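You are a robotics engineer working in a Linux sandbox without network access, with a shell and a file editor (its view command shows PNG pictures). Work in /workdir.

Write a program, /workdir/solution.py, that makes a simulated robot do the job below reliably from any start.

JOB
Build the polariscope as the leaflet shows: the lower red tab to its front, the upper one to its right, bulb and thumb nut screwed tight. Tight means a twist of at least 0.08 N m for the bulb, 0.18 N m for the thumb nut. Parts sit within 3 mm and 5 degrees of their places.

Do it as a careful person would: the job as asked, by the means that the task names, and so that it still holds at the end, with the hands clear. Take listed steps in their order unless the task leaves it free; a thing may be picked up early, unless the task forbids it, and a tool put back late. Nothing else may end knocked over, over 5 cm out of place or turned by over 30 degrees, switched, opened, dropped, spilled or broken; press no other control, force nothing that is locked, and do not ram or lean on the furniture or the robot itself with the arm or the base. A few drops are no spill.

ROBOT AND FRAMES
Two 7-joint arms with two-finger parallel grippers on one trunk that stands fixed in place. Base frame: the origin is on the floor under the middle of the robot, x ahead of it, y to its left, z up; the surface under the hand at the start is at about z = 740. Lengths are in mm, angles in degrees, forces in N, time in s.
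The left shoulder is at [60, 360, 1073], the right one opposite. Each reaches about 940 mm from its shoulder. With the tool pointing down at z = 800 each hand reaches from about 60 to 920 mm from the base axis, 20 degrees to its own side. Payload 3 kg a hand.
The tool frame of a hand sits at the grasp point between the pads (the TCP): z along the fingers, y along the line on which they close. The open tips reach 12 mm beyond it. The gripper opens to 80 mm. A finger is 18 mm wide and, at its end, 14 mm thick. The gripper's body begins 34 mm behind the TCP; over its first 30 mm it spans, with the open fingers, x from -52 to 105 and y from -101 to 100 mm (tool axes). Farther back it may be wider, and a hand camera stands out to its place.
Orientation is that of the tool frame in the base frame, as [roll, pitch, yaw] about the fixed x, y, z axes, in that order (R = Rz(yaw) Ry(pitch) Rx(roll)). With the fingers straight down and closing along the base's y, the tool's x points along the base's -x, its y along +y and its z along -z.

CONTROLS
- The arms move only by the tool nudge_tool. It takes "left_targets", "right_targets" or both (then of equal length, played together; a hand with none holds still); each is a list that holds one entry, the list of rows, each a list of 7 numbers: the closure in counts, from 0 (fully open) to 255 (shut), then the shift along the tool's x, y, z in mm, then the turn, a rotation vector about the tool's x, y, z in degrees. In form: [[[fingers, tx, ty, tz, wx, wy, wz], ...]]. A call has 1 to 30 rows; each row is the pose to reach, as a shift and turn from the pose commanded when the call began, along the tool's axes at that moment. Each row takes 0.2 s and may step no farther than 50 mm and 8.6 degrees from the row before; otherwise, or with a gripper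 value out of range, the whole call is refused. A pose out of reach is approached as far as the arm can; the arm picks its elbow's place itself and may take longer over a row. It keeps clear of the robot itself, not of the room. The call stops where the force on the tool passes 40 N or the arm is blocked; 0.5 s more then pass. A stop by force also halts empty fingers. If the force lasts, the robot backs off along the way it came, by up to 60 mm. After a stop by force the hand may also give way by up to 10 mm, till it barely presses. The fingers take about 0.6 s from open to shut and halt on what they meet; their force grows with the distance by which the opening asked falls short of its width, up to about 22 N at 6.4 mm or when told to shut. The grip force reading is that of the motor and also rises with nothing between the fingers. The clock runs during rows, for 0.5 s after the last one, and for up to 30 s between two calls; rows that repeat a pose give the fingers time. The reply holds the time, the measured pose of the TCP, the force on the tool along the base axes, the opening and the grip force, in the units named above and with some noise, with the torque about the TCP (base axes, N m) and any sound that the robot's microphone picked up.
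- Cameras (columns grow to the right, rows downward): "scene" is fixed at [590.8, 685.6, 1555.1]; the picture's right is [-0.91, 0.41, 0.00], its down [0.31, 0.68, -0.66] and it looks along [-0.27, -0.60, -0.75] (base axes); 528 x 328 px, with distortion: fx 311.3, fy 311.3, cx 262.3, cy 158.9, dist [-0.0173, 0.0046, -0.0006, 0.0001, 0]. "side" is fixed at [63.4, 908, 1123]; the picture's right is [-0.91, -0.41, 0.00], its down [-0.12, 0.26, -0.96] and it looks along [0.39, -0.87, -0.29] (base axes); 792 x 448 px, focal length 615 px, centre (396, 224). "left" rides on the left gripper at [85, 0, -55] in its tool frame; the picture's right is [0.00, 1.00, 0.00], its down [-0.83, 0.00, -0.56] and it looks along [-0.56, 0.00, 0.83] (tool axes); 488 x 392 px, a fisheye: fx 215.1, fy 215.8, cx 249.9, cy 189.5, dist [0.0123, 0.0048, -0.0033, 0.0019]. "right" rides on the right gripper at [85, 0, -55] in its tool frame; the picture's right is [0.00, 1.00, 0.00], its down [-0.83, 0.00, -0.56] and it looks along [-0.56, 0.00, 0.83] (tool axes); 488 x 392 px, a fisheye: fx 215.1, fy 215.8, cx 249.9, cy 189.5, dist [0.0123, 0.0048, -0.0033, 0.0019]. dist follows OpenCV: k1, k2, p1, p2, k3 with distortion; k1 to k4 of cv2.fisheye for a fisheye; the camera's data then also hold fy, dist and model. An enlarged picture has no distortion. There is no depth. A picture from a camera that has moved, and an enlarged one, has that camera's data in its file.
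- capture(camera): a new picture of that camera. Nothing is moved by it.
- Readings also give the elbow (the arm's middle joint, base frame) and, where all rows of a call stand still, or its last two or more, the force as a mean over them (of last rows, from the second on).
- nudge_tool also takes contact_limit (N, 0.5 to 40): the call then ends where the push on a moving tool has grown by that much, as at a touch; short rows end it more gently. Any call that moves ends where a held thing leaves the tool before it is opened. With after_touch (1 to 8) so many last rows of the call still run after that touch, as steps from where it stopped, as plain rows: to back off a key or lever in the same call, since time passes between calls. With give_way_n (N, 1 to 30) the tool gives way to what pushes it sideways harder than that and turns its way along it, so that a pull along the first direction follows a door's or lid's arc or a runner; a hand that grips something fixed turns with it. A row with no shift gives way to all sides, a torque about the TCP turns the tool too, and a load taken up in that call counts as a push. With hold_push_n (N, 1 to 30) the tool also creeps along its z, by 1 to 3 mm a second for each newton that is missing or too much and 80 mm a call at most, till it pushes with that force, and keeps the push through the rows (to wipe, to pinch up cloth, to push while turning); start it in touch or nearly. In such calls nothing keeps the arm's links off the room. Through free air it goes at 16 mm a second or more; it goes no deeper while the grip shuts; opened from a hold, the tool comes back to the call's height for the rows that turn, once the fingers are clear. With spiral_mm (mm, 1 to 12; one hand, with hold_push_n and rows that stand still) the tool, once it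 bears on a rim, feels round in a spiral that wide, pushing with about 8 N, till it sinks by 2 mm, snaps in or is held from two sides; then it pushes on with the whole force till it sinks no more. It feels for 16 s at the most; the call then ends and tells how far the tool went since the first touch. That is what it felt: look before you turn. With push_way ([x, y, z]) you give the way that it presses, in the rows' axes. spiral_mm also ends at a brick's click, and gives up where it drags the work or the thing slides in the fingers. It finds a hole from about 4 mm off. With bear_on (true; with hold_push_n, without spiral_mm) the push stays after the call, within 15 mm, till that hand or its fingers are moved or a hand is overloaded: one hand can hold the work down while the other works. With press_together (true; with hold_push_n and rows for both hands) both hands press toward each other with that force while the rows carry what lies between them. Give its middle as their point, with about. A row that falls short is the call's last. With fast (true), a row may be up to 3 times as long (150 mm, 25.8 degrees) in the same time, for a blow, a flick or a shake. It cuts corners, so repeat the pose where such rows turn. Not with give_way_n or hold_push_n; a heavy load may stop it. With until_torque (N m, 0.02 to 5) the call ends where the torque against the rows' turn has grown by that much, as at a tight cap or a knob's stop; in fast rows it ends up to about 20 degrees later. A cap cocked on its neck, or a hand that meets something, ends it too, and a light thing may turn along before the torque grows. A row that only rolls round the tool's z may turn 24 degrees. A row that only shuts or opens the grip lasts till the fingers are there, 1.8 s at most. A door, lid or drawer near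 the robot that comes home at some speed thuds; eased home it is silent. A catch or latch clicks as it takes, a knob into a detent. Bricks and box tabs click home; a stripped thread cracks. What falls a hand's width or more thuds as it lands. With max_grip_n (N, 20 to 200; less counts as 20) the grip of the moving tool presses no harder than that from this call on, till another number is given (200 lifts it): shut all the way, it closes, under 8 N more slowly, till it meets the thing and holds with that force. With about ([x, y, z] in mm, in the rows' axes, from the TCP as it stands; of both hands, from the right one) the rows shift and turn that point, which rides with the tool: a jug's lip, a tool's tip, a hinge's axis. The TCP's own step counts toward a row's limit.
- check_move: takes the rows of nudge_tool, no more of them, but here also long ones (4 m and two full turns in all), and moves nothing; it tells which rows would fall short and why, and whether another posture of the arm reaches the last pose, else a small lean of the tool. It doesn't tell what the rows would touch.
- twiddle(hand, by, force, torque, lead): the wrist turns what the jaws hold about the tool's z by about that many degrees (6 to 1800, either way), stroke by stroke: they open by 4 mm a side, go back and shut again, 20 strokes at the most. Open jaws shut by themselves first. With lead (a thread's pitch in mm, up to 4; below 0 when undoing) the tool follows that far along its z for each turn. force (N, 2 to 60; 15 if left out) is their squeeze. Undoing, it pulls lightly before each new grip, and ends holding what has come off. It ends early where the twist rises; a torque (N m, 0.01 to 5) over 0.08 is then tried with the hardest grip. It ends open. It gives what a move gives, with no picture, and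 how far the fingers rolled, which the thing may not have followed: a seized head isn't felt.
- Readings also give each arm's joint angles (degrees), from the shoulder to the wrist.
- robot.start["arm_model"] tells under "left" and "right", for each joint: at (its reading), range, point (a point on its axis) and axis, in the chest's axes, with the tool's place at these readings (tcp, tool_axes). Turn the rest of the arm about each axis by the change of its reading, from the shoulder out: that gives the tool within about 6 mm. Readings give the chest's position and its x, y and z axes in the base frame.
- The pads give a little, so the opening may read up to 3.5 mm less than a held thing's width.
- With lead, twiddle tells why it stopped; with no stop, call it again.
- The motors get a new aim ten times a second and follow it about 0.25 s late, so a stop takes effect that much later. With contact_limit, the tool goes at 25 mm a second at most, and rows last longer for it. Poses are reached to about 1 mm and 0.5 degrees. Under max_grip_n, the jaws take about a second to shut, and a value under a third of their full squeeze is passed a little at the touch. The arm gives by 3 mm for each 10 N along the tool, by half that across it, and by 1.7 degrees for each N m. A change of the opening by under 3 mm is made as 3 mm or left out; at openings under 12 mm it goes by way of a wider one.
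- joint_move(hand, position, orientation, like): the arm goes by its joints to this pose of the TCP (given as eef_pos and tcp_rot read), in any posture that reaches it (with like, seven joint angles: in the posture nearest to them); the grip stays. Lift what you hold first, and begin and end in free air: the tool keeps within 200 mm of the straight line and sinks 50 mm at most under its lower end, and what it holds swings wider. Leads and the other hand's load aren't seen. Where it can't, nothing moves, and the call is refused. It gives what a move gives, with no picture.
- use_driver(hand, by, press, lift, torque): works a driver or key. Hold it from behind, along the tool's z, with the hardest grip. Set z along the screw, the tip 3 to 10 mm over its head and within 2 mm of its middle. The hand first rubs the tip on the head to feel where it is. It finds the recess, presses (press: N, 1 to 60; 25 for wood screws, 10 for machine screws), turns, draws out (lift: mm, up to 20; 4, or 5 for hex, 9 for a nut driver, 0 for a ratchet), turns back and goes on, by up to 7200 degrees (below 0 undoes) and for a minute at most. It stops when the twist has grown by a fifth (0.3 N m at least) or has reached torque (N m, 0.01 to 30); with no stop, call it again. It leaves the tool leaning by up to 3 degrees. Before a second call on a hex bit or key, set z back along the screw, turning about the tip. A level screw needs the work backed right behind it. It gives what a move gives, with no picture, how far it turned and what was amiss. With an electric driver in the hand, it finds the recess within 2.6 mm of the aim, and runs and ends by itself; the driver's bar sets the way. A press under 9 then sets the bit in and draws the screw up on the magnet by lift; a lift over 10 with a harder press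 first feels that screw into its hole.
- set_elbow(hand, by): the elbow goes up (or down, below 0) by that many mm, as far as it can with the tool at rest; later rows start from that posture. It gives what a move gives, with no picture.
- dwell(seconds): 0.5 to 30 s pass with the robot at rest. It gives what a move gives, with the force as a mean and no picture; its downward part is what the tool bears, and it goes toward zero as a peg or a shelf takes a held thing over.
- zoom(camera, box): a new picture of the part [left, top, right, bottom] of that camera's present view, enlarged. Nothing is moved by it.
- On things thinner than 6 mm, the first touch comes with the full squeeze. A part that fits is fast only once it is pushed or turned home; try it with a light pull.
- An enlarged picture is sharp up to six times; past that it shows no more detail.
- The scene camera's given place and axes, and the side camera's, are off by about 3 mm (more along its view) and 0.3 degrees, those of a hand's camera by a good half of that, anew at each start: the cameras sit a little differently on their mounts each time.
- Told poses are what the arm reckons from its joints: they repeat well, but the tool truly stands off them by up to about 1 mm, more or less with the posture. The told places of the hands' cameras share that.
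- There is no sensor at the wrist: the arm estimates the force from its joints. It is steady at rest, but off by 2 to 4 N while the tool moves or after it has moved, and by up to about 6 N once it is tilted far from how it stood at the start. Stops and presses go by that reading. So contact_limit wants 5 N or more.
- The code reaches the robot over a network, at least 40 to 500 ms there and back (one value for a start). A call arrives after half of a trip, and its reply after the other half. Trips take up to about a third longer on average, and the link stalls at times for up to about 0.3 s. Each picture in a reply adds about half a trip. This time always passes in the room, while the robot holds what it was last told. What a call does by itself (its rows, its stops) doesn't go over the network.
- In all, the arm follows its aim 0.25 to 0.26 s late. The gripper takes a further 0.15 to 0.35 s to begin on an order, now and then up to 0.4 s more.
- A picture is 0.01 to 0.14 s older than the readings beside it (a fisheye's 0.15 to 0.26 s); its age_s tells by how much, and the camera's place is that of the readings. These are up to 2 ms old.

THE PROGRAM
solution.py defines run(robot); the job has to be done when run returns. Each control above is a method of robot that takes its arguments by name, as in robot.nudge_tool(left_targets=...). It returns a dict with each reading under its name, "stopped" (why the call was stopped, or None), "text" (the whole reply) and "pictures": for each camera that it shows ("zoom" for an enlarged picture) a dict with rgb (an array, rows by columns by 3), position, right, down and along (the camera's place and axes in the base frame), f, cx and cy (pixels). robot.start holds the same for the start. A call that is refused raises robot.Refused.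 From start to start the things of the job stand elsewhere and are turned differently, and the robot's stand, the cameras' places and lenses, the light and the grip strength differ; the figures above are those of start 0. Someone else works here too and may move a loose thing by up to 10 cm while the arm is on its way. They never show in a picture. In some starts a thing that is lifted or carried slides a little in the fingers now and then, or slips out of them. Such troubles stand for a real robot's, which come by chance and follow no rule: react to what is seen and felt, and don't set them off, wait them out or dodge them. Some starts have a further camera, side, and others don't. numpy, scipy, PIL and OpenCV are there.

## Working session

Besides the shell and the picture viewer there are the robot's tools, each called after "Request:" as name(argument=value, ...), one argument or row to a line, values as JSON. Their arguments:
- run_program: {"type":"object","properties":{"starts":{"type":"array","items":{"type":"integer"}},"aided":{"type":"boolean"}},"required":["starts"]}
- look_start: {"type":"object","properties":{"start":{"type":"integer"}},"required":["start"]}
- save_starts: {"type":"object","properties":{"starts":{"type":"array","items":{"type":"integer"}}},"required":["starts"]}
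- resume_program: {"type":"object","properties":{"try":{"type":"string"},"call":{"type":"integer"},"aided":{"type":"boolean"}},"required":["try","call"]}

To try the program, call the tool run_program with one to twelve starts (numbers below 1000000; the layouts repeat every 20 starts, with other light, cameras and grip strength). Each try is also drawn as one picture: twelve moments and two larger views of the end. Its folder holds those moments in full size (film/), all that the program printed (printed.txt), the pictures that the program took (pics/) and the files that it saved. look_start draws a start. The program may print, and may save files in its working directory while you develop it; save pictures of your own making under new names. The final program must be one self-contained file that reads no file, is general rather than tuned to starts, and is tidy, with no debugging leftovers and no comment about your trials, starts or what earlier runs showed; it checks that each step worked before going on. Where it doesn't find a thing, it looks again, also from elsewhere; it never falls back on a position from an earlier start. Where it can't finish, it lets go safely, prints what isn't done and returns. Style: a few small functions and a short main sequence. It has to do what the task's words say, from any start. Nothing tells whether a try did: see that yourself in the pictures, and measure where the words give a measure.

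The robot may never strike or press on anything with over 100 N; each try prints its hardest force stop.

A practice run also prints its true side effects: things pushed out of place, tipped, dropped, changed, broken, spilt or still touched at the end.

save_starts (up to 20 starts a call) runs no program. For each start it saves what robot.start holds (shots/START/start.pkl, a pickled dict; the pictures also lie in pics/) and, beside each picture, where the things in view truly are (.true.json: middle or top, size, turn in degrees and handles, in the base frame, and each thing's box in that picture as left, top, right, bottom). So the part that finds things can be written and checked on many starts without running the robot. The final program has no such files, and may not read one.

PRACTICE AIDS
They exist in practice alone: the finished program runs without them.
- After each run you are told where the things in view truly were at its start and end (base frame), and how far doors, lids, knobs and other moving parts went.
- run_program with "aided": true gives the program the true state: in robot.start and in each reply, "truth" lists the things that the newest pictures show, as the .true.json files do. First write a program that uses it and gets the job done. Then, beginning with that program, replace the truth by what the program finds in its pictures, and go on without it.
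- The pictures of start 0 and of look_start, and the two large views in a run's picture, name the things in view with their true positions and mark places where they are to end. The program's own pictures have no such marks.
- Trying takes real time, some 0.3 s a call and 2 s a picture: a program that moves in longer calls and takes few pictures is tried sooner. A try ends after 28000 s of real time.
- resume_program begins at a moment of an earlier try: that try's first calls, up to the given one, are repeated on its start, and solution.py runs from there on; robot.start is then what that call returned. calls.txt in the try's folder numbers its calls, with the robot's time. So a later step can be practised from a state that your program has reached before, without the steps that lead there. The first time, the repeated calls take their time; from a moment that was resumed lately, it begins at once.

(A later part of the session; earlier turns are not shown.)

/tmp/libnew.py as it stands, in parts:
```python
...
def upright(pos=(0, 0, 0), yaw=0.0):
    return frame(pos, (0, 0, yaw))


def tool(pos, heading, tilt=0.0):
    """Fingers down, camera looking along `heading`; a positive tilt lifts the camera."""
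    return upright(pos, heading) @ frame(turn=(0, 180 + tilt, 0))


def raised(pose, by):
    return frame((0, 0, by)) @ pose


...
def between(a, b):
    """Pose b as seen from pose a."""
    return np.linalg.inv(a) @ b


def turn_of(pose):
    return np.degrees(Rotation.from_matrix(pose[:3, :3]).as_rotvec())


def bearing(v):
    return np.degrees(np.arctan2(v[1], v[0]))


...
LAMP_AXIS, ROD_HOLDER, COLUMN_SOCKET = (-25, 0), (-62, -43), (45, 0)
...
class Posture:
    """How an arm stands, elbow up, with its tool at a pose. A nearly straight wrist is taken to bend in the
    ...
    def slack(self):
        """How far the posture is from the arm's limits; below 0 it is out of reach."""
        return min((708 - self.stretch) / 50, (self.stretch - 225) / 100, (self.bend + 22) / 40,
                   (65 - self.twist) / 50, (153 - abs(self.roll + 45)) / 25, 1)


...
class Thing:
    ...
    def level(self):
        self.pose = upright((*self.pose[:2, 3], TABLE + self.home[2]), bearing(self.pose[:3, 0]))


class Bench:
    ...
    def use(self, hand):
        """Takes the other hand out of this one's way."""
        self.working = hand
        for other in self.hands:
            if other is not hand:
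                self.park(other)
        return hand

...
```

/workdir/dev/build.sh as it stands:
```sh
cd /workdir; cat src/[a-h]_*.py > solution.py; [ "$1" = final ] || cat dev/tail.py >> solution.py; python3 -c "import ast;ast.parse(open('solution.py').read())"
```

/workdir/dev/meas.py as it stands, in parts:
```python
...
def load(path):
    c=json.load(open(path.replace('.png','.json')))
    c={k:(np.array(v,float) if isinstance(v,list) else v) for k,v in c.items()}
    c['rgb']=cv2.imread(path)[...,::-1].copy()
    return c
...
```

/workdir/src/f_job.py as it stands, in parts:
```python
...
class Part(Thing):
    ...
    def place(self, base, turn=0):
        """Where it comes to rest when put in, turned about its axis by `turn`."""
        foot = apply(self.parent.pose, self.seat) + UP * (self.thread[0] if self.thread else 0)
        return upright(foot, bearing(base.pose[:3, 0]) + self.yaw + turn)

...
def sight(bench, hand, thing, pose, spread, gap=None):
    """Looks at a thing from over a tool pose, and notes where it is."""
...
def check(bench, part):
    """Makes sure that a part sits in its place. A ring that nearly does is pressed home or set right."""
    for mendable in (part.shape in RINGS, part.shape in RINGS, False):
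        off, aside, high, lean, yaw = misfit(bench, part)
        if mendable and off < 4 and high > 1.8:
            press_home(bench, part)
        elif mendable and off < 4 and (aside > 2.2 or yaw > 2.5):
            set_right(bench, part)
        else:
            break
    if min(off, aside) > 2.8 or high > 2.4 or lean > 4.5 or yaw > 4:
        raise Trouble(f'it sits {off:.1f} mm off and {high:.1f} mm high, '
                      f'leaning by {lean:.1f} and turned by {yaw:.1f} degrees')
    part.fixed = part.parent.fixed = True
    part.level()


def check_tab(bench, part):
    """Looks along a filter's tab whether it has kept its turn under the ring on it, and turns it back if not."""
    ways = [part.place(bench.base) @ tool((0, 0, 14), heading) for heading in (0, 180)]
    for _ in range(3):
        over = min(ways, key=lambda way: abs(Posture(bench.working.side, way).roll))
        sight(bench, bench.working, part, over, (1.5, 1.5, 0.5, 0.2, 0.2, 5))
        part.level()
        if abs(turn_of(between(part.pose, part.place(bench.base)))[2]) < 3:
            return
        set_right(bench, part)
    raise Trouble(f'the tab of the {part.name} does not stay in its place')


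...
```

```bash
cd /workdir; cat src/d_hand.py; cat dev/tabs.py
```

```text
# ---------------------------------------------------------------- one arm

SHOULDER = {'left': np.array([60.0, 360.0, 1073.0]), 'right': np.array([60.0, -360.0, 1073.0])}
SIGN = {'left': 1, 'right': -1}
UPPER_ARM, FOREARM, FOREARM_KINK, WRIST_HEIGHT, WRIST_OFFSET = 326.6, 392.8, 12.1, 207.0, 88.0


class Posture:
    """How an arm stands, elbow up, with its tool at a pose. A nearly straight wrist is taken to bend in the
    arm's own plane, since a small swing of the elbow makes up for the rest."""

    def __init__(self, side, pose):
        axis = pose[:3, 2]
        flange = pose[:3, 3] - WRIST_HEIGHT * axis - SHOULDER[side]
        outward = unit(flange * (1, 1, 0))
        for _ in range(5):
            wrist = flange - WRIST_OFFSET * outward
            self.stretch, level = np.linalg.norm(wrist), unit(wrist * (1, 1, 0))
            inner = (self.stretch ** 2 + FOREARM ** 2 - UPPER_ARM ** 2) / (2 * self.stretch * FOREARM)
            pitch = np.arcsin(wrist[2] / self.stretch) - np.arccos(np.clip(inner, -1, 1)) - np.radians(FOREARM_KINK)
            forearm, across = np.cos(pitch) * level + np.sin(pitch) * UP, np.cross(UP, level)
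            normal = np.cross(forearm, axis)
            if normal @ across < 0 and angle(forearm, axis) < 50:
                normal = -normal
            bent = min(np.linalg.norm(normal) / 0.45, 1) ** 2
            outward = unit(np.cross(axis, bent * unit(normal) + (1 - bent) * across))
        hinge = np.cross(outward, axis)
        self.twist = angle(normal + 0.05 * (1 - bent) * across, across)
        self.bend = np.degrees(np.arctan2(forearm @ outward, forearm @ axis))
        roll = SIGN[side] * bearing([-pose[:3, 0] @ outward, -pose[:3, 0] @ hinge])
        self.roll = wrap(roll + 45) - 45
        self.heading = bearing(level) + SIGN[side] * self.roll
        self.links = SHOULDER[side] + np.array([flange, wrist] + [wrist - k * forearm for k in (60, 120, 180)])

    def slack(self):
        """How far the posture is from the arm's limits; below 0 it is out of reach."""
        return min((708 - self.stretch) / 50, (self.stretch - 225) / 100, (self.bend + 22) / 40,
                   (65 - self.twist) / 50, (153 - abs(self.roll + 45)) / 25, 1)


def straight(start, end, step):
    change = between(start, end)
    shift, turn = change[:3, 3], turn_of(change)
    count = int(max(np.linalg.norm(shift) / step, np.linalg.norm(turn) / 7.5)) + 1
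    return [start @ frame(t * shift, t * turn) for t in np.linspace(0, 1, count + 1)[1:]]


class Hand:
    def __init__(self, robot, side):
        self.robot, self.side, self.reply = robot, side, robot.start
        self.lens = robot.start['pictures'][side]
        axes = np.transpose([self.lens[key] for key in ('right', 'down', 'along')])
        camera = frame(self.lens['position'], np.degrees(Rotation.from_matrix(axes).as_rotvec()))
        self.mount = between(self.pose, camera)
        self.gap = 80.0       # the opening asked for
        self.part = None      # what the fingers hold
        self.hold = None      # that part's pose in the tool frame

    def reading(self, name):
        return self.reply[f'{self.side}_{name}']

    @property
    def pose(self):
        turn = Rotation.from_euler('xyz', self.reading('tcp_rot'), degrees=True).as_rotvec()
        return frame(self.reading('eef_pos'), np.degrees(turn))

    def bodies(self, pose):
        """The fingers and what they hold, each a shape with its pose, for a tool at `pose`."""
        return [(fingers(self.reading('opening')), pose)] + ([(self.part.shape, pose @ self.hold)] if self.part else [])

    def cloud(self):
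        """Points that cover the hand and its load, in the tool frame."""
        return np.vstack([PALM.skin] + [apply(pose, shape.skin) for shape, pose in self.bodies(np.eye(4))])

    def sag(self):
        """How much deeper the held part would hang if it swung round between the pads."""
        points = apply(self.hold, self.part.shape.skin)
        return np.linalg.norm(points[:, ::2], axis=1).max() - points[:, 2].max()

    def lowest(self):
        return apply(self.pose, self.cloud())[:, 2].min()

    def swing(self, end):
        """Poses from the present one to another, turning the way round that the wrist allows."""
        start, now = self.pose, Posture(self.side, self.pose)
        laps = SIGN[self.side] * round((self.reading('joint angles')[6] - now.roll) / 360)
        about_up = Posture(self.side, end).heading - now.heading - 360 * laps
        rest = turn_of(between(upright(yaw=about_up) @ start, end))
        steps = max(np.linalg.norm((end - start)[:3, 3]) / 35, (abs(about_up) + np.linalg.norm(rest)) / 7.5)
        poses = [upright(yaw=t * about_up) @ start @ frame(turn=t * rest) for t in np.linspace(0, 1, int(steps) + 2)]
        for pose, position in zip(poses, np.linspace(start[:3, 3], end[:3, 3], len(poses))):
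            pose[:3, 3] = position
        return poses

    def send(self, shifts, gaps=None, **options):
        """One call, each row a pose relative to the present one. Gives why it stopped, if it did."""
        rows = [[float(x) for x in (255 * (1 - gap / 80), *shift[:3, 3], *turn_of(shift))]
                for shift, gap in zip(shifts, gaps or [self.gap] * len(shifts))]
        self.reply = self.robot.nudge_tool(**{self.side + '_targets': [rows]}, **options)
        if self.part and ('left the tool' in str(self.reply['stopped']) or self.reading('opening') < 3):
            self.part.trail = list(np.linspace(self.part.pose, self.pose @ self.hold, 4))
            self.part.pose, self.part = None, None
            raise Lost('it slipped out of the fingers')
        return self.reply['stopped']

    def follow(self, poses, settle=2):
        for i in range(0, len(poses), 21):
            batch = straight(self.pose, poses[i], 45) + poses[i + 1:i + 21]
            stopped = self.send([between(self.pose, pose) for pose in batch + batch[-1:] * settle])
            if stopped:
                raise Knock(stopped)
            if np.linalg.norm(self.pose[:3, 3] - batch[-1][:3, 3]) > 8:
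                raise Trouble(f'the {self.side} arm does not reach there')

    def move(self, pose, step=20.0, settle=2):
        self.follow(straight(self.pose, pose, step), settle)

    def feel(self, pose, limit=8.0, step=3.0):
        """Moves till the pose or a touch, and leaves no push on what it met. Tells whether the touch stopped it."""
        start = self.pose
        step = max(step, np.linalg.norm(pose[:3, 3] - start[:3, 3]) / 25)
        stopped = self.send([between(start, p) for p in straight(start, pose, step) + [pose]], contact_limit=limit)
        if not stopped and self.pose[2, 3] > pose[2, 3] + 1:
            self.send([between(pose, raised(pose, self.pose[2, 3] - pose[2, 3]))] * 2)
        return bool(stopped)

    def bear_down(self, shifts, **options):
        """Presses down lightly while the tool goes through these shifts, given along the base's axes."""
        axes = self.pose[:3, :3]
        down = [float(x) for x in -UP @ axes]
        self.send([frame(shift @ axes) for shift in shifts], hold_push_n=10, push_way=down, **options)

    def set_gap(self, gap):
        self.gap = min(gap, 80.0)
        self.send([np.eye(4)] * 2)
        return self.reading('opening')

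    def spin(self, by, lead):
        """One quick stroke along a thread: shuts, turns, opens and turns back."""
        turns = np.linspace(0, by, int(by / 22) + 2)
        forth = [frame((0, 0, lead * turn / 360), (0, 0, turn)) for turn in turns]
        back = [frame(forth[-1][:3, 3], (0, 0, turn)) for turn in turns[::-1]]
        return self.send(forth + back, [0] * len(forth) + [self.gap] * len(back))

    def tighten(self, by, lead, torque):
        """Turns slowly along a thread till the twist has grown by `torque`. Gives how far it turned."""
        start, turns = self.pose, np.linspace(0, by, int(by / 7) + 2)[1:]
        self.send([frame((0, 0, lead * turn / 360), (0, 0, turn)) for turn in turns], until_torque=torque)
        return turn_of(between(start, self.pose))[2]

    def elbow_aside(self):
        """How far the elbow has swung from over the line between shoulder and wrist."""
        level = unit((Posture(self.side, self.pose).links[1] - SHOULDER[self.side]) * (1, 1, 0))
        return abs(np.cross(UP, level) @ (self.reading('elbow') - SHOULDER[self.side]))

    def raise_elbow(self):
        if self.elbow_aside() > 60:
            self.reply = self.robot.set_elbow(hand=self.side, by=250)

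    def winding(self):
        """How far the joints of the shoulder have wandered from their plain posture, in degrees."""
        turn, _, twist = np.abs(self.reading('joint angles')[:3])
        return max(twist, turn - 20)

    def rise(self, height):
        """Lifts the hand and its load to a height, or as far as the arm can. A wrist near its end rolls back."""
        start, roll = self.pose, self.reading('joint angles')[6]
        back = upright(yaw=SIGN[self.side] * (roll - np.clip(roll, -180, 90)))
        high = raised(start, max(height - self.lowest(), 0)) @ back
        self.send([between(start, pose) for pose in straight(start, high, 20) + [high]])

    def unwind(self):
        """Brings the joints back to their plain posture, fingers down. On the way the hand swings wide."""
        goal = plumb(self.pose)
        like, posture = np.array(self.reading('joint angles'), float), Posture(self.side, goal)
        like[::2] = -SIGN[self.side] * bearing(posture.links[1] - SHOULDER[self.side]), 0, 0, posture.roll
        angles = Rotation.from_matrix(goal[:3, :3]).as_euler('xyz', degrees=True)
        with suppress(self.robot.Refused):
            self.reply = self.robot.joint_move(hand=self.side, position=goal[:3, 3].tolist(),
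                                               orientation=angles.tolist(), like=like.tolist())
            if self.reply['stopped']:
                raise Knock(self.reply['stopped'])

    def zoom(self, box, blockers=()):
        picture = self.robot.zoom(camera=self.side, box=[float(x) for x in box])['pictures']['zoom']
        return View(picture, self.pose @ self.mount, blockers)

    def look(self, points, margin=6.0, blockers=()):
        """An enlarged picture that holds these points."""
        local = apply(np.linalg.inv(self.pose @ self.mount), points)
        off_axis = np.arctan2(np.linalg.norm(local[:, :2], axis=1), local[:, 2])
        pixels = unit(local[:, :2]) * (self.lens['f'] * off_axis)[:, None] + (self.lens['cx'], self.lens['cy'])
        size = np.array(self.lens['rgb'].shape[1::-1])
        scale = self.lens['f'] / np.linalg.norm(local.mean(0))
        half = np.clip(max(np.ptp(pixels, axis=0).max() / 2 + margin * scale, 45 * scale), 40, 160)
        middle = np.clip((pixels.min(0) + pixels.max(0)) / 2, half, size - half)
        return self.zoom([*(middle - half), *(middle + half)], blockers)

    def calibrate(self):
        """Finds where the camera truly sits, from where it sees the finger pads."""
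        pads = Pads(self.set_gap(40))
        view = self.look(apply(self.pose, pads.skin), margin=7)
        seen, support = fit([view], pads, self.pose, (2, 2, 2.5, 0, 0, 0.15), self.pose)
        if support > 0.6:
            self.mount = between(seen, view.camera)
        return support > 0.6
import pickle,glob,sys,numpy as np
sys.path.insert(0,'/tmp')
from libnew import *
TRUE={195:(-90,-1),215:(-90,0),183:(-89,0),185:(-90,0),182:(-91,-1),184:(-90,0),186:(-90,0),187:(-90,0),188:(-91,0),189:(-91,-1),190:(-89,0),191:(-90,-1),
192:(-90,0),193:(-90,0),194:(-90,0),196:(-90,-2),197:(-90,0),198:(-91,-2),199:(-89,0),200:(-90,-2),201:(-91,0),203:(-90,0),205:(-89,2),235:(-90,-1)}
def cases():
    for d in sorted(glob.glob('runs/07[67]*/log.pkl')):
        k=int(d[:-8].split('start')[1]); L=pickle.load(open(d,'rb'))
        for low in (1,0):
            F=[e for e in L if e['kind']=='fit' and e['shape']=='FILTER' and tuple(e['spread'])==(1.5,1.5,0.5,0.2,0.2,5) and (e['after'][2,3]<900)==low]
            base=[e for e in L if e['kind']=='fit' and e['shape']=='BASE' and e['n']<F[-1]['n']][-1]['after']
            yield k,low,F,base,TRUE[k][1-low]+90*low
if __name__=='__main__':
    for k,low,F,base,true in cases():
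        print(k,'low' if low else 'up ','true',true,'base %.1f'%bearing(base[:3,0]),' '.join('[before %.1f -> %.1f s%.2f d%s]'%(wrap(bearing(e['before'][:3,0])-(180 if low else -90)),wrap(bearing(e['after'][:3,0])-(180 if low else -90)),e['support'],(e['after']-e['before'])[:3,3].round(1)) for e in F))
```

```bash
cd /workdir; python3 - <<'E'
p='src/f_job.py'
s=open(p).read()
old=s[s.index('def check_tab'):s.index('        part.level()\n        if abs(turn_of(between(part.pose, part.place')]
new='''def check_tab(bench, part):
    """Looks out along a filter's tab whether it has kept its turn under the ring on it, and turns it back if not."""
    over = part.place(bench.base) @ tool((0, 0, 14), 180)
    hand = max(bench.hands, key=lambda hand: Posture(hand.side, over).slack() + 0.3 * (hand is bench.working))
    for _ in range(3):
        sight(bench, bench.use(hand), part, over, (1.5, 1.5, 0.5, 0.2, 0.2, 5))
'''
s=s.replace(old,new)
open(p,'w').write(s)
E
diff src/f_job.py /tmp/src_078/f_job.py; awk 'length>120' src/*.py; cat src/[a-f]_*.py > /tmp/libnew.py; python3 - <<'E'
import sys,glob,json
sys.path.insert(0,'/tmp')
from libnew import *
import pickle
for d in sorted(glob.glob('/workdir/runs/07[67]*/log.pkl')):
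    L=pickle.load(open(d,'rb'))
    base=[e for e in L if e['kind']=='fit' and e['shape']=='BASE'][-1]['after']
    out=[]
    for yaw,z in ((180,105),(-90,190)):
        over=base@upright((*LAMP_AXIS,z),yaw)@tool((0,0,14),180)
        out.append([(round(min(Posture(s,raised(over,b)).slack() for b in (0,55,90)),2),round(Posture(s,over).slack(),2),round(Posture(s,over).roll)) for s in ('left','right')])
    print(d.split('/')[-2],base[:2,3].round(),round(bearing(base[:3,0])),out)
E
```

```text
555,557c555
<     """Looks out along a filter's tab whether it has kept its turn under the ring on it, and turns it back if not."""
<     over = part.place(bench.base) @ tool((0, 0, 14), 180)
<     hand = max(bench.hands, key=lambda hand: Posture(hand.side, over).slack() + 0.3 * (hand is bench.working))
---
>     """Looks whether a filter has kept its turn under the ring on it, and turns it back if not."""
559c557
<         sight(bench, bench.use(hand), part, over, (1.5, 1.5, 0.5, 0.2, 0.2, 5))
---
>         sight(bench, bench.working, part, tool(apply(part.pose, (0, 0, 14)), 0), (1.5, 1.5, 0.5, 0.2, 0.2, 5))
076_start182 [520. -30.] 0 [[(1, 1, 42), (1, 1, 37)], [(np.float64(-0.95), np.float64(-0.95), 132), (1, 1, -53)]]
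076_start183 [ 521. -130.] 0 [[(1, 1, 48), (1, 1, 28)], [(np.float64(-0.94), np.float64(-0.94), -222), (1, 1, -62)]]
076_start184 [619. -80.] 0 [[(1, 1, 40), (1, 1, 27)], [(np.float64(-0.86), np.float64(-0.86), 130), (1, 1, -63)]]
076_start185 [568. -29.] 0 [[(1, 1, 38), (1, 1, 35)], [(np.float64(-0.81), np.float64(-0.81), 128), (1, 1, -55)]]
076_start186 [620.  20.] 0 [[(1, 1, 32), (1, 1, 35)], [(np.float64(-0.57), np.float64(-0.57), 122), (1, 1, -55)]]
076_start187 [619.  20.] 0 [[(1, 1, 32), (1, 1, 35)], [(np.float64(-0.57), np.float64(-0.57), 122), (1, 1, -55)]]
076_start188 [570.  19.] 0 [[(1, 1, 35), (1, 1, 38)], [(np.float64(-0.69), np.float64(-0.69), 125), (1, 1, -52)]]
076_start189 [520. -29.] 0 [[(1, 1, 41), (1, 1, 38)], [(np.float64(-0.93), np.float64(-0.93), 131), (1, 1, -52)]]
076_start190 [520. -81.] 0 [[(1, 1, 45), (1, 1, 33)], [(np.float64(-1.07), np.float64(-1.07), -225), (1, 1, -57)]]
076_start191 [519. -30.] 0 [[(1, 1, 42), (1, 1, 37)], [(np.float64(-0.95), np.float64(-0.95), 132), (1, 1, -53)]]
076_start195 [469.  21.] 0 [[(1, 1, 41), (1, 1, 45)], [(np.float64(-0.92), np.float64(-0.92), 131), (1, 1, -45)]]
076_start215 [470.  20.] 0 [[(1, 1, 41), (1, 1, 44)], [(np.float64(-0.93), np.float64(-0.93), 131), (1, 1, -46)]]
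077_start192 [569.  21.] 0 [[(1, 1, 35), (1, 1, 39)], [(np.float64(-0.66), np.float64(-0.66), 125), (1, 1, -51)]]
077_start193 [570. -30.] 0 [[(1, 1, 39), (1, 1, 34)], [(np.float64(-0.84), np.float64(-0.84), 129), (1, 1, -56)]]
077_start194 [570. -78.] 0 [[(1, 1, 42), (1, 1, 30)], [(np.float64(-0.96), np.float64(-0.96), 132), (1, 1, -60)]]
077_start196 [518. -30.] 0 [[(1, 1, 41), (1, 1, 37)], [(np.float64(-0.94), np.float64(-0.94), 131), (1, 1, -53)]]
077_start197 [519. -30.] 0 [[(1, 1, 42), (1, 1, 37)], [(np.float64(-0.95), np.float64(-0.95), 132), (1, 1, -53)]]
077_start198 [521.  20.] 0 [[(1, 1, 37), (1, 1, 41)], [(np.float64(-0.78), np.float64(-0.78), 128), (1, 1, -49)]]
077_start199 [570.  69.] 0 [[(1, 1, 31), (1, 1, 41)], [(np.float64(-0.52), np.float64(-0.52), 121), (1, 1, -49)]]
077_start200 [469. -30.] 0 [[(1, 1, 45), (1, 1, 41)], [(np.float64(-1.07), np.float64(-1.07), -225), (1, 1, -49)]]
077_start201 [470. -31.] 0 [[(1, 1, 45), (1, 1, 40)], [(np.float64(-1.06), np.float64(-1.06), -225), (1, 1, -50)]]
077_start203 [ 520. -131.] 0 [[(1, 1, 48), (1, 1, 28)], [(np.float64(-0.96), np.float64(-0.96), -222), (1, 1, -62)]]
077_start205 [569. -29.] 0 [[(1, 1, 39), (1, 1, 34)], [(np.float64(-0.83), np.float64(-0.83), 129), (1, 1, -56)]]
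077_start235 [470.  20.] 0 [[(1, 1, 41), (1, 1, 45)], [(np.float64(-0.92), np.float64(-0.92), 131), (1, 1, -45)]]
```

```bash
cd /workdir; sh dev/build.sh; tail -40 solution.py
```

```text
            _note('trouble', name=name, text=str(e)); raise
    globals()[name] = g
for _n in 'topple set_right set_aside turn_over press_home put_away install take close_on let_go lower slide_rack pass_over sight_seat screw check'.split():
    if _n in globals(): _trace(_n)
_run = run
def run(robot):
    try: _run(_Robot(robot))
    except Exception: print(traceback.format_exc()[-900:])
    finally: pickle.dump(_LOG, open('log.pkl', 'wb'))
_install = install
def install(bench, part):
    if _DROP.get(part.name): _arm_drop(bench, part)
    return _install(bench, part)
def _arm_drop(bench, part):
    for hand in bench.hands:
        def drop(poses, settle=2, hand=hand):
            if hand.part is not part or not _DROP.get(part.name) or len(poses) < 6: return Hand.follow(hand, poses, settle)
            k = max(2, int(_DROP.pop(part.name) * min(len(poses), 22))); rows = poses[:k + 3]; g = min(hand.reading('opening') + 20, 80)
            part.trail = list(np.linspace(part.pose, rows[-1] @ hand.hold, 4)); hand.part = part.pose = None
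            hand.send([between(hand.pose, q) for q in rows], [0] * (k - 2) + [g] * (len(rows) - k + 2)); hand.gap = g
            raise Lost('DROPPED')
        hand.follow = drop
_DROP = {}
_RANDOM_DROPS = 0
_run2 = run
def run(robot):
    if _RANDOM_DROPS:
        rng = np.random.default_rng(int(robot.start['pictures']['left']['rgb'][::37, ::41].sum()))
        names = ['bulb', 'lamp housing', 'diffuser', 'lower filter', 'stage', 'rod', 'column', 'filter arm', 'thumb nut', 'upper filter', 'magnifier']
        _DROP.update({str(n): round(rng.uniform(0.15, 0.9), 2) for n in rng.choice(names, _RANDOM_DROPS, replace=False)}); print(_DROP)
    _run2(robot)
_SLID = 0
_lower = lower
def lower(bench, hand, place, entry):
    if entry and _SLID:
        d = np.random.default_rng(_R['n']).uniform(2.5, _SLID); n = _R['n']
        hand.hold = between(hand.pose, raised(hand.pose @ hand.hold, d))
        ok = _lower(bench, hand, place, entry); print('%s %.1f %s %d calls;' % (hand.part.name, d, ok, _R['n'] - n), end=' ')
        return ok
    return _lower(bench, hand, place, entry)
```

Request:
run_program(
  starts=[260,261,262,263,264,265,266,267,268,269],
)

```text
start 260: the program ran to its end; ended at 708 s after 312 calls; force stops 0; side effects: none; picture: runs/083_start260/film.png
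truly, at the start (base frame, mm): lamp housing middle [310.0, 74.0, 771.0], turned 14.0 degrees; diffuser ring middle [471.0, 254.0, 749.0], turned 77.0 degrees; polarising filter middle [549.0, 109.0, 749.0], turned 47.0 degrees; stage ring middle [358.0, 214.0, 746.0], turned -137.0 degrees; conoscope rod middle [516.0, -331.0, 779.0], turned -80.0 degrees; square column middle [495.0, -208.0, 833.0], turned -80.0 degrees; filter arm middle [459.0, 405.0, 753.0], turned -2.0 degrees; polarising filter middle [283.0, -36.0, 749.0], turned -179.0 degrees; magnifier ring middle [328.0, -325.0, 746.0], turned 165.0 degrees; bulb middle [399.0, -134.0, 753.0], turned 98.0 degrees; thumb nut middle [272.0, -220.0, 748.0], turned 24.0 degrees; leaflet middle [735.0, 9.0, 873.0], turned -89.0 degrees; sample bag middle [792.0, 365.0, 750.0], turned -96.0 degrees; parts rack middle [506.0, -272.0, 750.0], turned -80.0 degrees; polariscope base middle [470.0, -30.0, 775.0], turned -90.0 degrees; sample bag middle [800.0, 490.0, 750.0], turned -83.0 degrees
truly, at the end (base frame, mm): lamp housing middle [445.0, -31.0, 805.0], turned -1.0 degrees; diffuser ring middle [445.0, -30.0, 839.0], turned 46.0 degrees; polarising filter middle [444.0, -36.0, 936.0], turned -1.0 degrees; stage ring middle [446.0, -31.0, 860.0], turned -151.0 degrees; conoscope rod middle [407.0, -74.0, 807.0], turned 15.0 degrees; square column middle [514.0, -30.0, 861.0], turned -90.0 degrees; filter arm middle [471.0, -30.0, 928.0], turned -90.0 degrees; polarising filter middle [438.0, -31.0, 851.0], turned -91.0 degrees; magnifier ring middle [444.0, -30.0, 946.0], turned -150.0 degrees; bulb middle [445.0, -30.0, 801.0], turned 4.0 degrees; thumb nut middle [513.0, -30.0, 950.0], turned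 -131.0 degrees; parts rack middle [506.0, -272.0, 750.0], turned -80.0 degrees

start 261: the program ran to its end; ended at 916 s after 365 calls; force stops 0; side effects: none; picture: runs/083_start261/film.png
truly, at the start (base frame, mm): lamp housing middle [507.0, 83.0, 771.0], turned -178.0 degrees; diffuser ring middle [633.0, 203.0, 749.0], turned 134.0 degrees; polarising filter middle [391.0, 125.0, 749.0], turned -14.0 degrees; stage ring middle [288.0, 95.0, 746.0], turned -125.0 degrees; conoscope rod middle [524.0, -345.0, 779.0], turned -98.0 degrees; square column middle [541.0, -221.0, 833.0], turned -98.0 degrees; filter arm middle [408.0, 295.0, 753.0], turned -109.0 degrees; polarising filter middle [326.0, -212.0, 749.0], turned -4.0 degrees; magnifier ring middle [293.0, -23.0, 746.0], turned -103.0 degrees; bulb middle [440.0, -168.0, 753.0], turned 116.0 degrees; thumb nut middle [414.0, -250.0, 748.0], turned -125.0 degrees; parts rack middle [532.0, -285.0, 750.0], turned -98.0 degrees; leaflet middle [710.0, -149.0, 873.0], turned -94.0 degrees; polariscope base middle [470.0, -30.0, 775.0], turned -90.0 degrees; wipe box middle [810.0, -550.0, 770.0], turned -94.0 degrees
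truly, at the end (base frame, mm): lamp housing middle [444.0, -30.0, 805.0], turned -148.0 degrees; diffuser ring middle [444.0, -29.0, 839.0], turned 103.0 degrees; polarising filter middle [438.0, -29.0, 851.0], turned -91.0 degrees; stage ring middle [444.0, -30.0, 860.0], turned -141.0 degrees; conoscope rod middle [407.0, -73.0, 807.0], turned -76.0 degrees; square column middle [514.0, -30.0, 861.0], turned -90.0 degrees; filter arm middle [471.0, -30.0, 928.0], turned -90.0 degrees; polarising filter middle [444.0, -37.0, 936.0], turned -1.0 degrees; magnifier ring middle [444.0, -30.0, 946.0], turned -103.0 degrees; bulb middle [445.0, -30.0, 801.0], turned -32.0 degrees; thumb nut middle [513.0, -30.0, 950.0], turned 78.0 degrees; parts rack middle [532.0, -285.0, 750.0], turned -98.0 degrees
bulb: the bulb has come down in an unknown way
lower filter: it slipped out of the fingers
thumb nut: the thumb nut is not where it was

start 262: the program ran to its end; ended at 732 s after 314 calls; force stops 0; side effects: none; picture: runs/083_start262/film.png
truly, at the start (base frame, mm): lamp housing middle [653.0, 8.0, 771.0], turned -174.0 degrees; diffuser ring middle [435.0, 276.0, 749.0], turned 65.0 degrees; polarising filter middle [594.0, 299.0, 749.0], turned 65.0 degrees; stage ring middle [613.0, 126.0, 746.0], turned 96.0 degrees; conoscope rod middle [624.0, -289.0, 779.0], turned -87.0 degrees; square column middle [617.0, -164.0, 833.0], turned -87.0 degrees; filter arm middle [620.0, 404.0, 753.0], turned -78.0 degrees; polarising filter middle [363.0, 109.0, 749.0], turned -82.0 degrees; magnifier ring middle [352.0, -27.0, 746.0], turned 84.0 degrees; bulb middle [452.0, -143.0, 753.0], turned -101.0 degrees; thumb nut middle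 [549.0, -268.0, 748.0], turned -155.0 degrees; parts rack middle [620.0, -229.0, 750.0], turned -87.0 degrees; leaflet middle [811.0, -63.0, 873.0], turned -93.0 degrees; polariscope base middle [520.0, -30.0, 775.0], turned -90.0 degrees; sample bag middle [842.0, 365.0, 750.0], turned -96.0 degrees; sample bag middle [850.0, 490.0, 750.0], turned -83.0 degrees
truly, at the end (base frame, mm): lamp housing middle [494.0, -30.0, 805.0], turned -174.0 degrees; diffuser ring middle [494.0, -30.0, 839.0], turned 36.0 degrees; polarising filter middle [494.0, -37.0, 936.0], turned 0.0 degrees; stage ring middle [495.0, -30.0, 861.0], turned 81.0 degrees; conoscope rod middle [457.0, -73.0, 807.0], turned -75.0 degrees; square column middle [564.0, -30.0, 861.0], turned -90.0 degrees; filter arm middle [520.0, -30.0, 928.0], turned -90.0 degrees; polarising filter middle [488.0, -30.0, 852.0], turned -91.0 degrees; magnifier ring middle [494.0, -30.0, 945.0], turned 69.0 degrees; bulb middle [494.0, -30.0, 801.0], turned -51.0 degrees; thumb nut middle [562.0, -30.0, 950.0], turned 36.0 degrees; parts rack middle [620.0, -229.0, 750.0], turned -87.0 degrees

start 263: the program ran to its end; ended at 813 s after 322 calls; force stops 0; side effects: none; picture: runs/083_start263/film.png
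truly, at the start (base frame, mm): lamp housing middle [712.0, 78.0, 771.0], turned -90.0 degrees; diffuser ring middle [686.0, 216.0, 749.0], turned -24.0 degrees; polarising filter middle [644.0, -10.0, 749.0], turned 173.0 degrees; stage ring middle [443.0, 200.0, 746.0], turned 118.0 degrees; conoscope rod middle [596.0, -425.0, 779.0], turned -74.0 degrees; square column middle [560.0, -305.0, 833.0], turned -74.0 degrees; filter arm middle [342.0, 196.0, 753.0], turned -160.0 degrees; polarising filter middle [539.0, 30.0, 749.0], turned -58.0 degrees; magnifier ring middle [397.0, -419.0, 746.0], turned 168.0 degrees; bulb middle [579.0, -368.0, 772.0], turned -74.0 degrees; thumb nut middle [458.0, -492.0, 748.0], turned -70.0 degrees; parts rack middle [579.0, -368.0, 750.0], turned -74.0 degrees; polariscope base middle [520.0, -130.0, 775.0], turned -90.0 degrees; sample bag middle [842.0, 265.0, 750.0], turned -96.0 degrees
truly, at the end (base frame, mm): lamp housing middle [494.0, -131.0, 805.0], turned -104.0 degrees; diffuser ring middle [494.0, -131.0, 839.0], turned -54.0 degrees; polarising filter middle [494.0, -137.0, 936.0], turned 1.0 degrees; stage ring middle [495.0, -131.0, 860.0], turned 103.0 degrees; conoscope rod middle [458.0, -174.0, 807.0], turned 15.0 degrees; square column middle [564.0, -130.0, 861.0], turned -90.0 degrees; filter arm middle [521.0, -130.0, 928.0], turned -90.0 degrees; polarising filter middle [488.0, -131.0, 851.0], turned -90.0 degrees; magnifier ring middle [494.0, -131.0, 945.0], turned -147.0 degrees; bulb middle [495.0, -131.0, 801.0], turned -11.0 degrees; thumb nut middle [563.0, -130.0, 950.0], turned 150.0 degrees; parts rack middle [579.0, -368.0, 750.0], turned -74.0 degrees; polariscope base middle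 [520.0, -130.0, 775.0], turned -90.0 degrees
filter arm: it slipped out of the fingers
filter arm: it slipped out of the fingers

start 264: the program ran to its end; ended at 701 s after 314 calls; force stops 0; side effects: none; picture: runs/083_start264/film.png
truly, at the start (base frame, mm): lamp housing middle [476.0, -46.0, 771.0], turned 176.0 degrees; diffuser ring middle [418.0, 226.0, 749.0], turned -155.0 degrees; polarising filter middle [508.0, 70.0, 749.0], turned 87.0 degrees; stage ring middle [610.0, 89.0, 746.0], turned -4.0 degrees; conoscope rod middle [646.0, -332.0, 779.0], turned -73.0 degrees; square column middle [609.0, -212.0, 833.0], turned -73.0 degrees; filter arm middle [629.0, 235.0, 753.0], turned -47.0 degrees; polarising filter middle [479.0, -134.0, 749.0], turned -86.0 degrees; magnifier ring middle [678.0, -474.0, 746.0], turned -129.0 degrees; bulb middle [628.0, -274.0, 772.0], turned -73.0 degrees; thumb nut middle [573.0, -500.0, 748.0], turned -2.0 degrees; polariscope base middle [620.0, -80.0, 775.0], turned -90.0 degrees; parts rack middle [628.0, -274.0, 750.0], turned -73.0 degrees; leaflet middle [857.0, -99.0, 873.0], turned -81.0 degrees; sample bag middle [942.0, 315.0, 750.0], turned -96.0 degrees
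truly, at the end (base frame, mm): lamp housing middle [594.0, -81.0, 805.0], turned 176.0 degrees; diffuser ring middle [594.0, -80.0, 839.0], turned 175.0 degrees; polarising filter middle [588.0, -80.0, 851.0], turned -90.0 degrees; stage ring middle [594.0, -80.0, 861.0], turned -19.0 degrees; conoscope rod middle [557.0, -124.0, 807.0], turned 15.0 degrees; square column middle [664.0, -80.0, 861.0], turned -90.0 degrees; filter arm middle [620.0, -80.0, 928.0], turned -90.0 degrees; polarising filter middle [594.0, -86.0, 936.0], turned 0.0 degrees; magnifier ring middle [594.0, -80.0, 946.0], turned -83.0 degrees; bulb middle [595.0, -80.0, 801.0], turned -9.0 degrees; thumb nut middle [663.0, -80.0, 950.0], turned -150.0 degrees; parts rack middle [628.0, -274.0, 750.0], turned -73.0 degrees
upper filter: it slipped out of the fingers

start 265: the program ran to its end; ended at 912 s after 348 calls; force stops 0; side effects: none; picture: runs/083_start265/film.png
truly, at the start (base frame, mm): lamp housing middle [713.0, 253.0, 771.0], turned 137.0 degrees; diffuser ring middle [485.0, 263.0, 749.0], turned 115.0 degrees; polarising filter middle [540.0, 146.0, 749.0], turned 166.0 degrees; stage ring middle [405.0, 46.0, 746.0], turned -72.0 degrees; conoscope rod middle [615.0, -324.0, 779.0], turned -82.0 degrees; square column middle [597.0, -201.0, 833.0], turned -82.0 degrees; filter arm middle [625.0, 428.0, 753.0], turned 119.0 degrees; polarising filter middle [367.0, -137.0, 749.0], turned -114.0 degrees; magnifier ring middle [425.0, -389.0, 746.0], turned -61.0 degrees; bulb middle [637.0, -126.0, 753.0], turned 25.0 degrees; thumb nut middle [422.0, -294.0, 748.0], turned 14.0 degrees; parts rack middle [606.0, -265.0, 750.0], turned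 -82.0 degrees; polariscope base middle [570.0, -30.0, 775.0], turned -90.0 degrees; sample bag middle [892.0, 365.0, 750.0], turned -96.0 degrees
truly, at the end (base frame, mm): lamp housing middle [544.0, -30.0, 805.0], turned 107.0 degrees; diffuser ring middle [544.0, -31.0, 839.0], turned 85.0 degrees; polarising filter middle [544.0, -36.0, 936.0], turned 0.0 degrees; stage ring middle [544.0, -29.0, 860.0], turned -72.0 degrees; conoscope rod middle [507.0, -73.0, 807.0], turned 15.0 degrees; square column middle [614.0, -30.0, 861.0], turned -90.0 degrees; filter arm middle [571.0, -30.0, 928.0], turned -90.0 degrees; polarising filter middle [538.0, -30.0, 851.0], turned -89.0 degrees; magnifier ring middle [544.0, -30.0, 946.0], turned -31.0 degrees; bulb middle [545.0, -30.0, 801.0], turned -34.0 degrees; thumb nut middle [613.0, -30.0, 950.0], turned -164.0 degrees; parts rack middle [606.0, -264.0, 750.0], turned -82.0 degrees

start 266: the program ran to its end; ended at 1057 s after 406 calls; force stops 0; side effects: none; picture: runs/083_start266/film.png
truly, at the start (base frame, mm): lamp housing middle [660.0, 167.0, 771.0], turned -17.0 degrees; diffuser ring middle [669.0, 258.0, 749.0], turned -161.0 degrees; polarising filter middle [508.0, 163.0, 749.0], turned -108.0 degrees; stage ring middle [550.0, 306.0, 746.0], turned -87.0 degrees; conoscope rod middle [601.0, -224.0, 779.0], turned -103.0 degrees; square column middle [629.0, -102.0, 833.0], turned -103.0 degrees; filter arm middle [702.0, 360.0, 753.0], turned 74.0 degrees; polarising filter middle [417.0, -39.0, 749.0], turned -141.0 degrees; magnifier ring middle [734.0, -253.0, 746.0], turned -28.0 degrees; bulb middle [614.0, -166.0, 772.0], turned -103.0 degrees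; thumb nut middle [483.0, -360.0, 748.0], turned 137.0 degrees; parts rack middle [614.0, -166.0, 750.0], turned -103.0 degrees; polariscope base middle [620.0, 20.0, 775.0], turned -90.0 degrees; leaflet middle [856.0, 67.0, 873.0], turned -90.0 degrees
truly, at the end (base frame, mm): lamp housing middle [595.0, 20.0, 805.0], turned -32.0 degrees; diffuser ring middle [595.0, 19.0, 839.0], turned -177.0 degrees; polarising filter middle [612.0, 171.0, 749.0], turned 31.0 degrees; stage ring middle [595.0, 19.0, 861.0], turned -117.0 degrees; conoscope rod middle [558.0, -24.0, 807.0], turned -60.0 degrees; square column middle [753.0, 21.0, 754.0], turned -17.0 degrees; filter arm middle [713.0, 90.0, 764.0], turned -15.0 degrees; polarising filter middle [589.0, 19.0, 852.0], turned -91.0 degrees; magnifier ring middle [609.0, 177.0, 759.0], turned 20.0 degrees; bulb middle [595.0, 20.0, 801.0], turned -57.0 degrees; thumb nut middle [755.0, 110.0, 758.0], turned -2.0 degrees
magnifier: the magnifier is not where it was
magnifier: the upper filter is not where it was
magnifier: the magnifier has come down in an unknown way
magnifier: it stood on its edge
magnifier: it stood on its edge
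magnifier: it stood on its edge
magnifier: it stood on its edge
magnifier: it stood on its edge
magnifier: it stood on its edge
Not done: upper filter, magnifier

start 267: the program ran to its end; ended at 786 s after 301 calls; force stops 0; side effects: none; picture: runs/083_start267/film.png
truly, at the start (base frame, mm): lamp housing middle [439.0, -50.0, 771.0], turned -48.0 degrees; diffuser ring middle [679.0, 177.0, 749.0], turned 159.0 degrees; polarising filter middle [447.0, 181.0, 749.0], turned -164.0 degrees; stage ring middle [438.0, 356.0, 746.0], turned -101.0 degrees; conoscope rod middle [698.0, -267.0, 779.0], turned -79.0 degrees; square column middle [675.0, -144.0, 833.0], turned -79.0 degrees; filter arm middle [659.0, 454.0, 753.0], turned 58.0 degrees; polarising filter middle [516.0, -191.0, 749.0], turned 142.0 degrees; magnifier ring middle [675.0, -401.0, 746.0], turned 43.0 degrees; bulb middle [687.0, -208.0, 772.0], turned -79.0 degrees; thumb nut middle [512.0, -354.0, 748.0], turned 1.0 degrees; polariscope base middle [620.0, 20.0, 775.0], turned -90.0 degrees; parts rack middle [687.0, -208.0, 750.0], turned -79.0 degrees; leaflet middle [879.0, 6.0, 873.0], turned -84.0 degrees; sample bag middle [942.0, 415.0, 750.0], turned -96.0 degrees
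truly, at the end (base frame, mm): lamp housing middle [595.0, 20.0, 805.0], turned -63.0 degrees; diffuser ring middle [594.0, 21.0, 839.0], turned 143.0 degrees; polarising filter middle [588.0, 21.0, 851.0], turned -90.0 degrees; stage ring middle [594.0, 21.0, 861.0], turned -130.0 degrees; conoscope rod middle [558.0, -23.0, 807.0], turned 15.0 degrees; square column middle [664.0, 20.0, 861.0], turned -90.0 degrees; filter arm middle [621.0, 20.0, 928.0], turned -90.0 degrees; polarising filter middle [593.0, 14.0, 936.0], turned -1.0 degrees; magnifier ring middle [594.0, 20.0, 945.0], turned 74.0 degrees; bulb middle [595.0, 20.0, 801.0], turned -161.0 degrees; thumb nut middle [663.0, 20.0, 950.0], turned -162.0 degrees

start 268: the program ran to its end; ended at 866 s after 323 calls; force stops 0; side effects: none; picture: runs/083_start268/film.png
truly, at the start (base frame, mm): lamp housing middle [614.0, 248.0, 771.0], turned -109.0 degrees; diffuser ring middle [371.0, 107.0, 749.0], turned 4.0 degrees; polarising filter middle [518.0, 201.0, 749.0], turned 9.0 degrees; stage ring middle [641.0, 139.0, 746.0], turned 91.0 degrees; conoscope rod middle [600.0, -275.0, 779.0], turned -90.0 degrees; square column middle [600.0, -150.0, 833.0], turned -90.0 degrees; filter arm middle [404.0, 313.0, 753.0], turned -104.0 degrees; polarising filter middle [607.0, -392.0, 749.0], turned 162.0 degrees; magnifier ring middle [405.0, -360.0, 746.0], turned 151.0 degrees; bulb middle [519.0, -123.0, 753.0], turned -137.0 degrees; thumb nut middle [485.0, -240.0, 748.0], turned 78.0 degrees; polariscope base middle [570.0, 20.0, 775.0], turned -90.0 degrees; parts rack middle [600.0, -215.0, 750.0], turned -90.0 degrees; leaflet middle [817.0, 8.0, 873.0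], turned -83.0 degrees
truly, at the end (base frame, mm): lamp housing middle [544.0, 19.0, 805.0], turned -125.0 degrees; diffuser ring middle [544.0, 20.0, 839.0], turned 19.0 degrees; polarising filter middle [543.0, 13.0, 936.0], turned 0.0 degrees; stage ring middle [544.0, 20.0, 860.0], turned 29.0 degrees; conoscope rod middle [507.0, -24.0, 807.0], turned -75.0 degrees; square column middle [613.0, 20.0, 861.0], turned -90.0 degrees; filter arm middle [570.0, 20.0, 928.0], turned -90.0 degrees; polarising filter middle [538.0, 19.0, 851.0], turned -88.0 degrees; magnifier ring middle [544.0, 20.0, 945.0], turned -163.0 degrees; bulb middle [544.0, 20.0, 801.0], turned -2.0 degrees; thumb nut middle [612.0, 20.0, 950.0], turned -97.0 degrees; parts rack middle [600.0, -215.0, 750.0], turned -90.0 degrees

start 269: the program ran to its end; ended at 822 s after 329 calls; force stops 0; side effects: none; picture: runs/083_start269/film.png
truly, at the start (base frame, mm): lamp housing middle [648.0, 297.0, 771.0], turned 130.0 degrees; diffuser ring middle [385.0, 283.0, 749.0], turned 68.0 degrees; polarising filter middle [379.0, 42.0, 749.0], turned -59.0 degrees; stage ring middle [506.0, 100.0, 746.0], turned 32.0 degrees; conoscope rod middle [530.0, -271.0, 779.0], turned -66.0 degrees; square column middle [479.0, -157.0, 833.0], turned -66.0 degrees; filter arm middle [527.0, 308.0, 753.0], turned 164.0 degrees; polarising filter middle [346.0, -59.0, 749.0], turned 175.0 degrees; magnifier ring middle [630.0, -318.0, 746.0], turned -39.0 degrees; bulb middle [505.0, -216.0, 772.0], turned -66.0 degrees; thumb nut middle [434.0, -440.0, 748.0], turned 176.0 degrees; parts rack middle [505.0, -216.0, 750.0], turned -66.0 degrees; leaflet middle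 [748.0, -28.0, 873.0], turned -88.0 degrees; polariscope base middle [520.0, -30.0, 775.0], turned -90.0 degrees
truly, at the end (base frame, mm): lamp housing middle [495.0, -30.0, 805.0], turned 85.0 degrees; diffuser ring middle [494.0, -30.0, 839.0], turned 38.0 degrees; polarising filter middle [488.0, -30.0, 851.0], turned -91.0 degrees; stage ring middle [494.0, -30.0, 861.0], turned 47.0 degrees; conoscope rod middle [457.0, -73.0, 807.0], turned 15.0 degrees; square column middle [563.0, -30.0, 861.0], turned -90.0 degrees; filter arm middle [520.0, -30.0, 928.0], turned -90.0 degrees; polarising filter middle [493.0, -36.0, 936.0], turned -1.0 degrees; magnifier ring middle [493.0, -30.0, 945.0], turned -24.0 degrees; bulb middle [494.0, -30.0, 801.0], turned -11.0 degrees; thumb nut middle [562.0, -30.0, 950.0], turned 26.0 degrees; parts rack middle [505.0, -216.0, 750.0], turned -66.0 degrees
lower filter: the fingers shut to 0.0 mm on the lower filter
```

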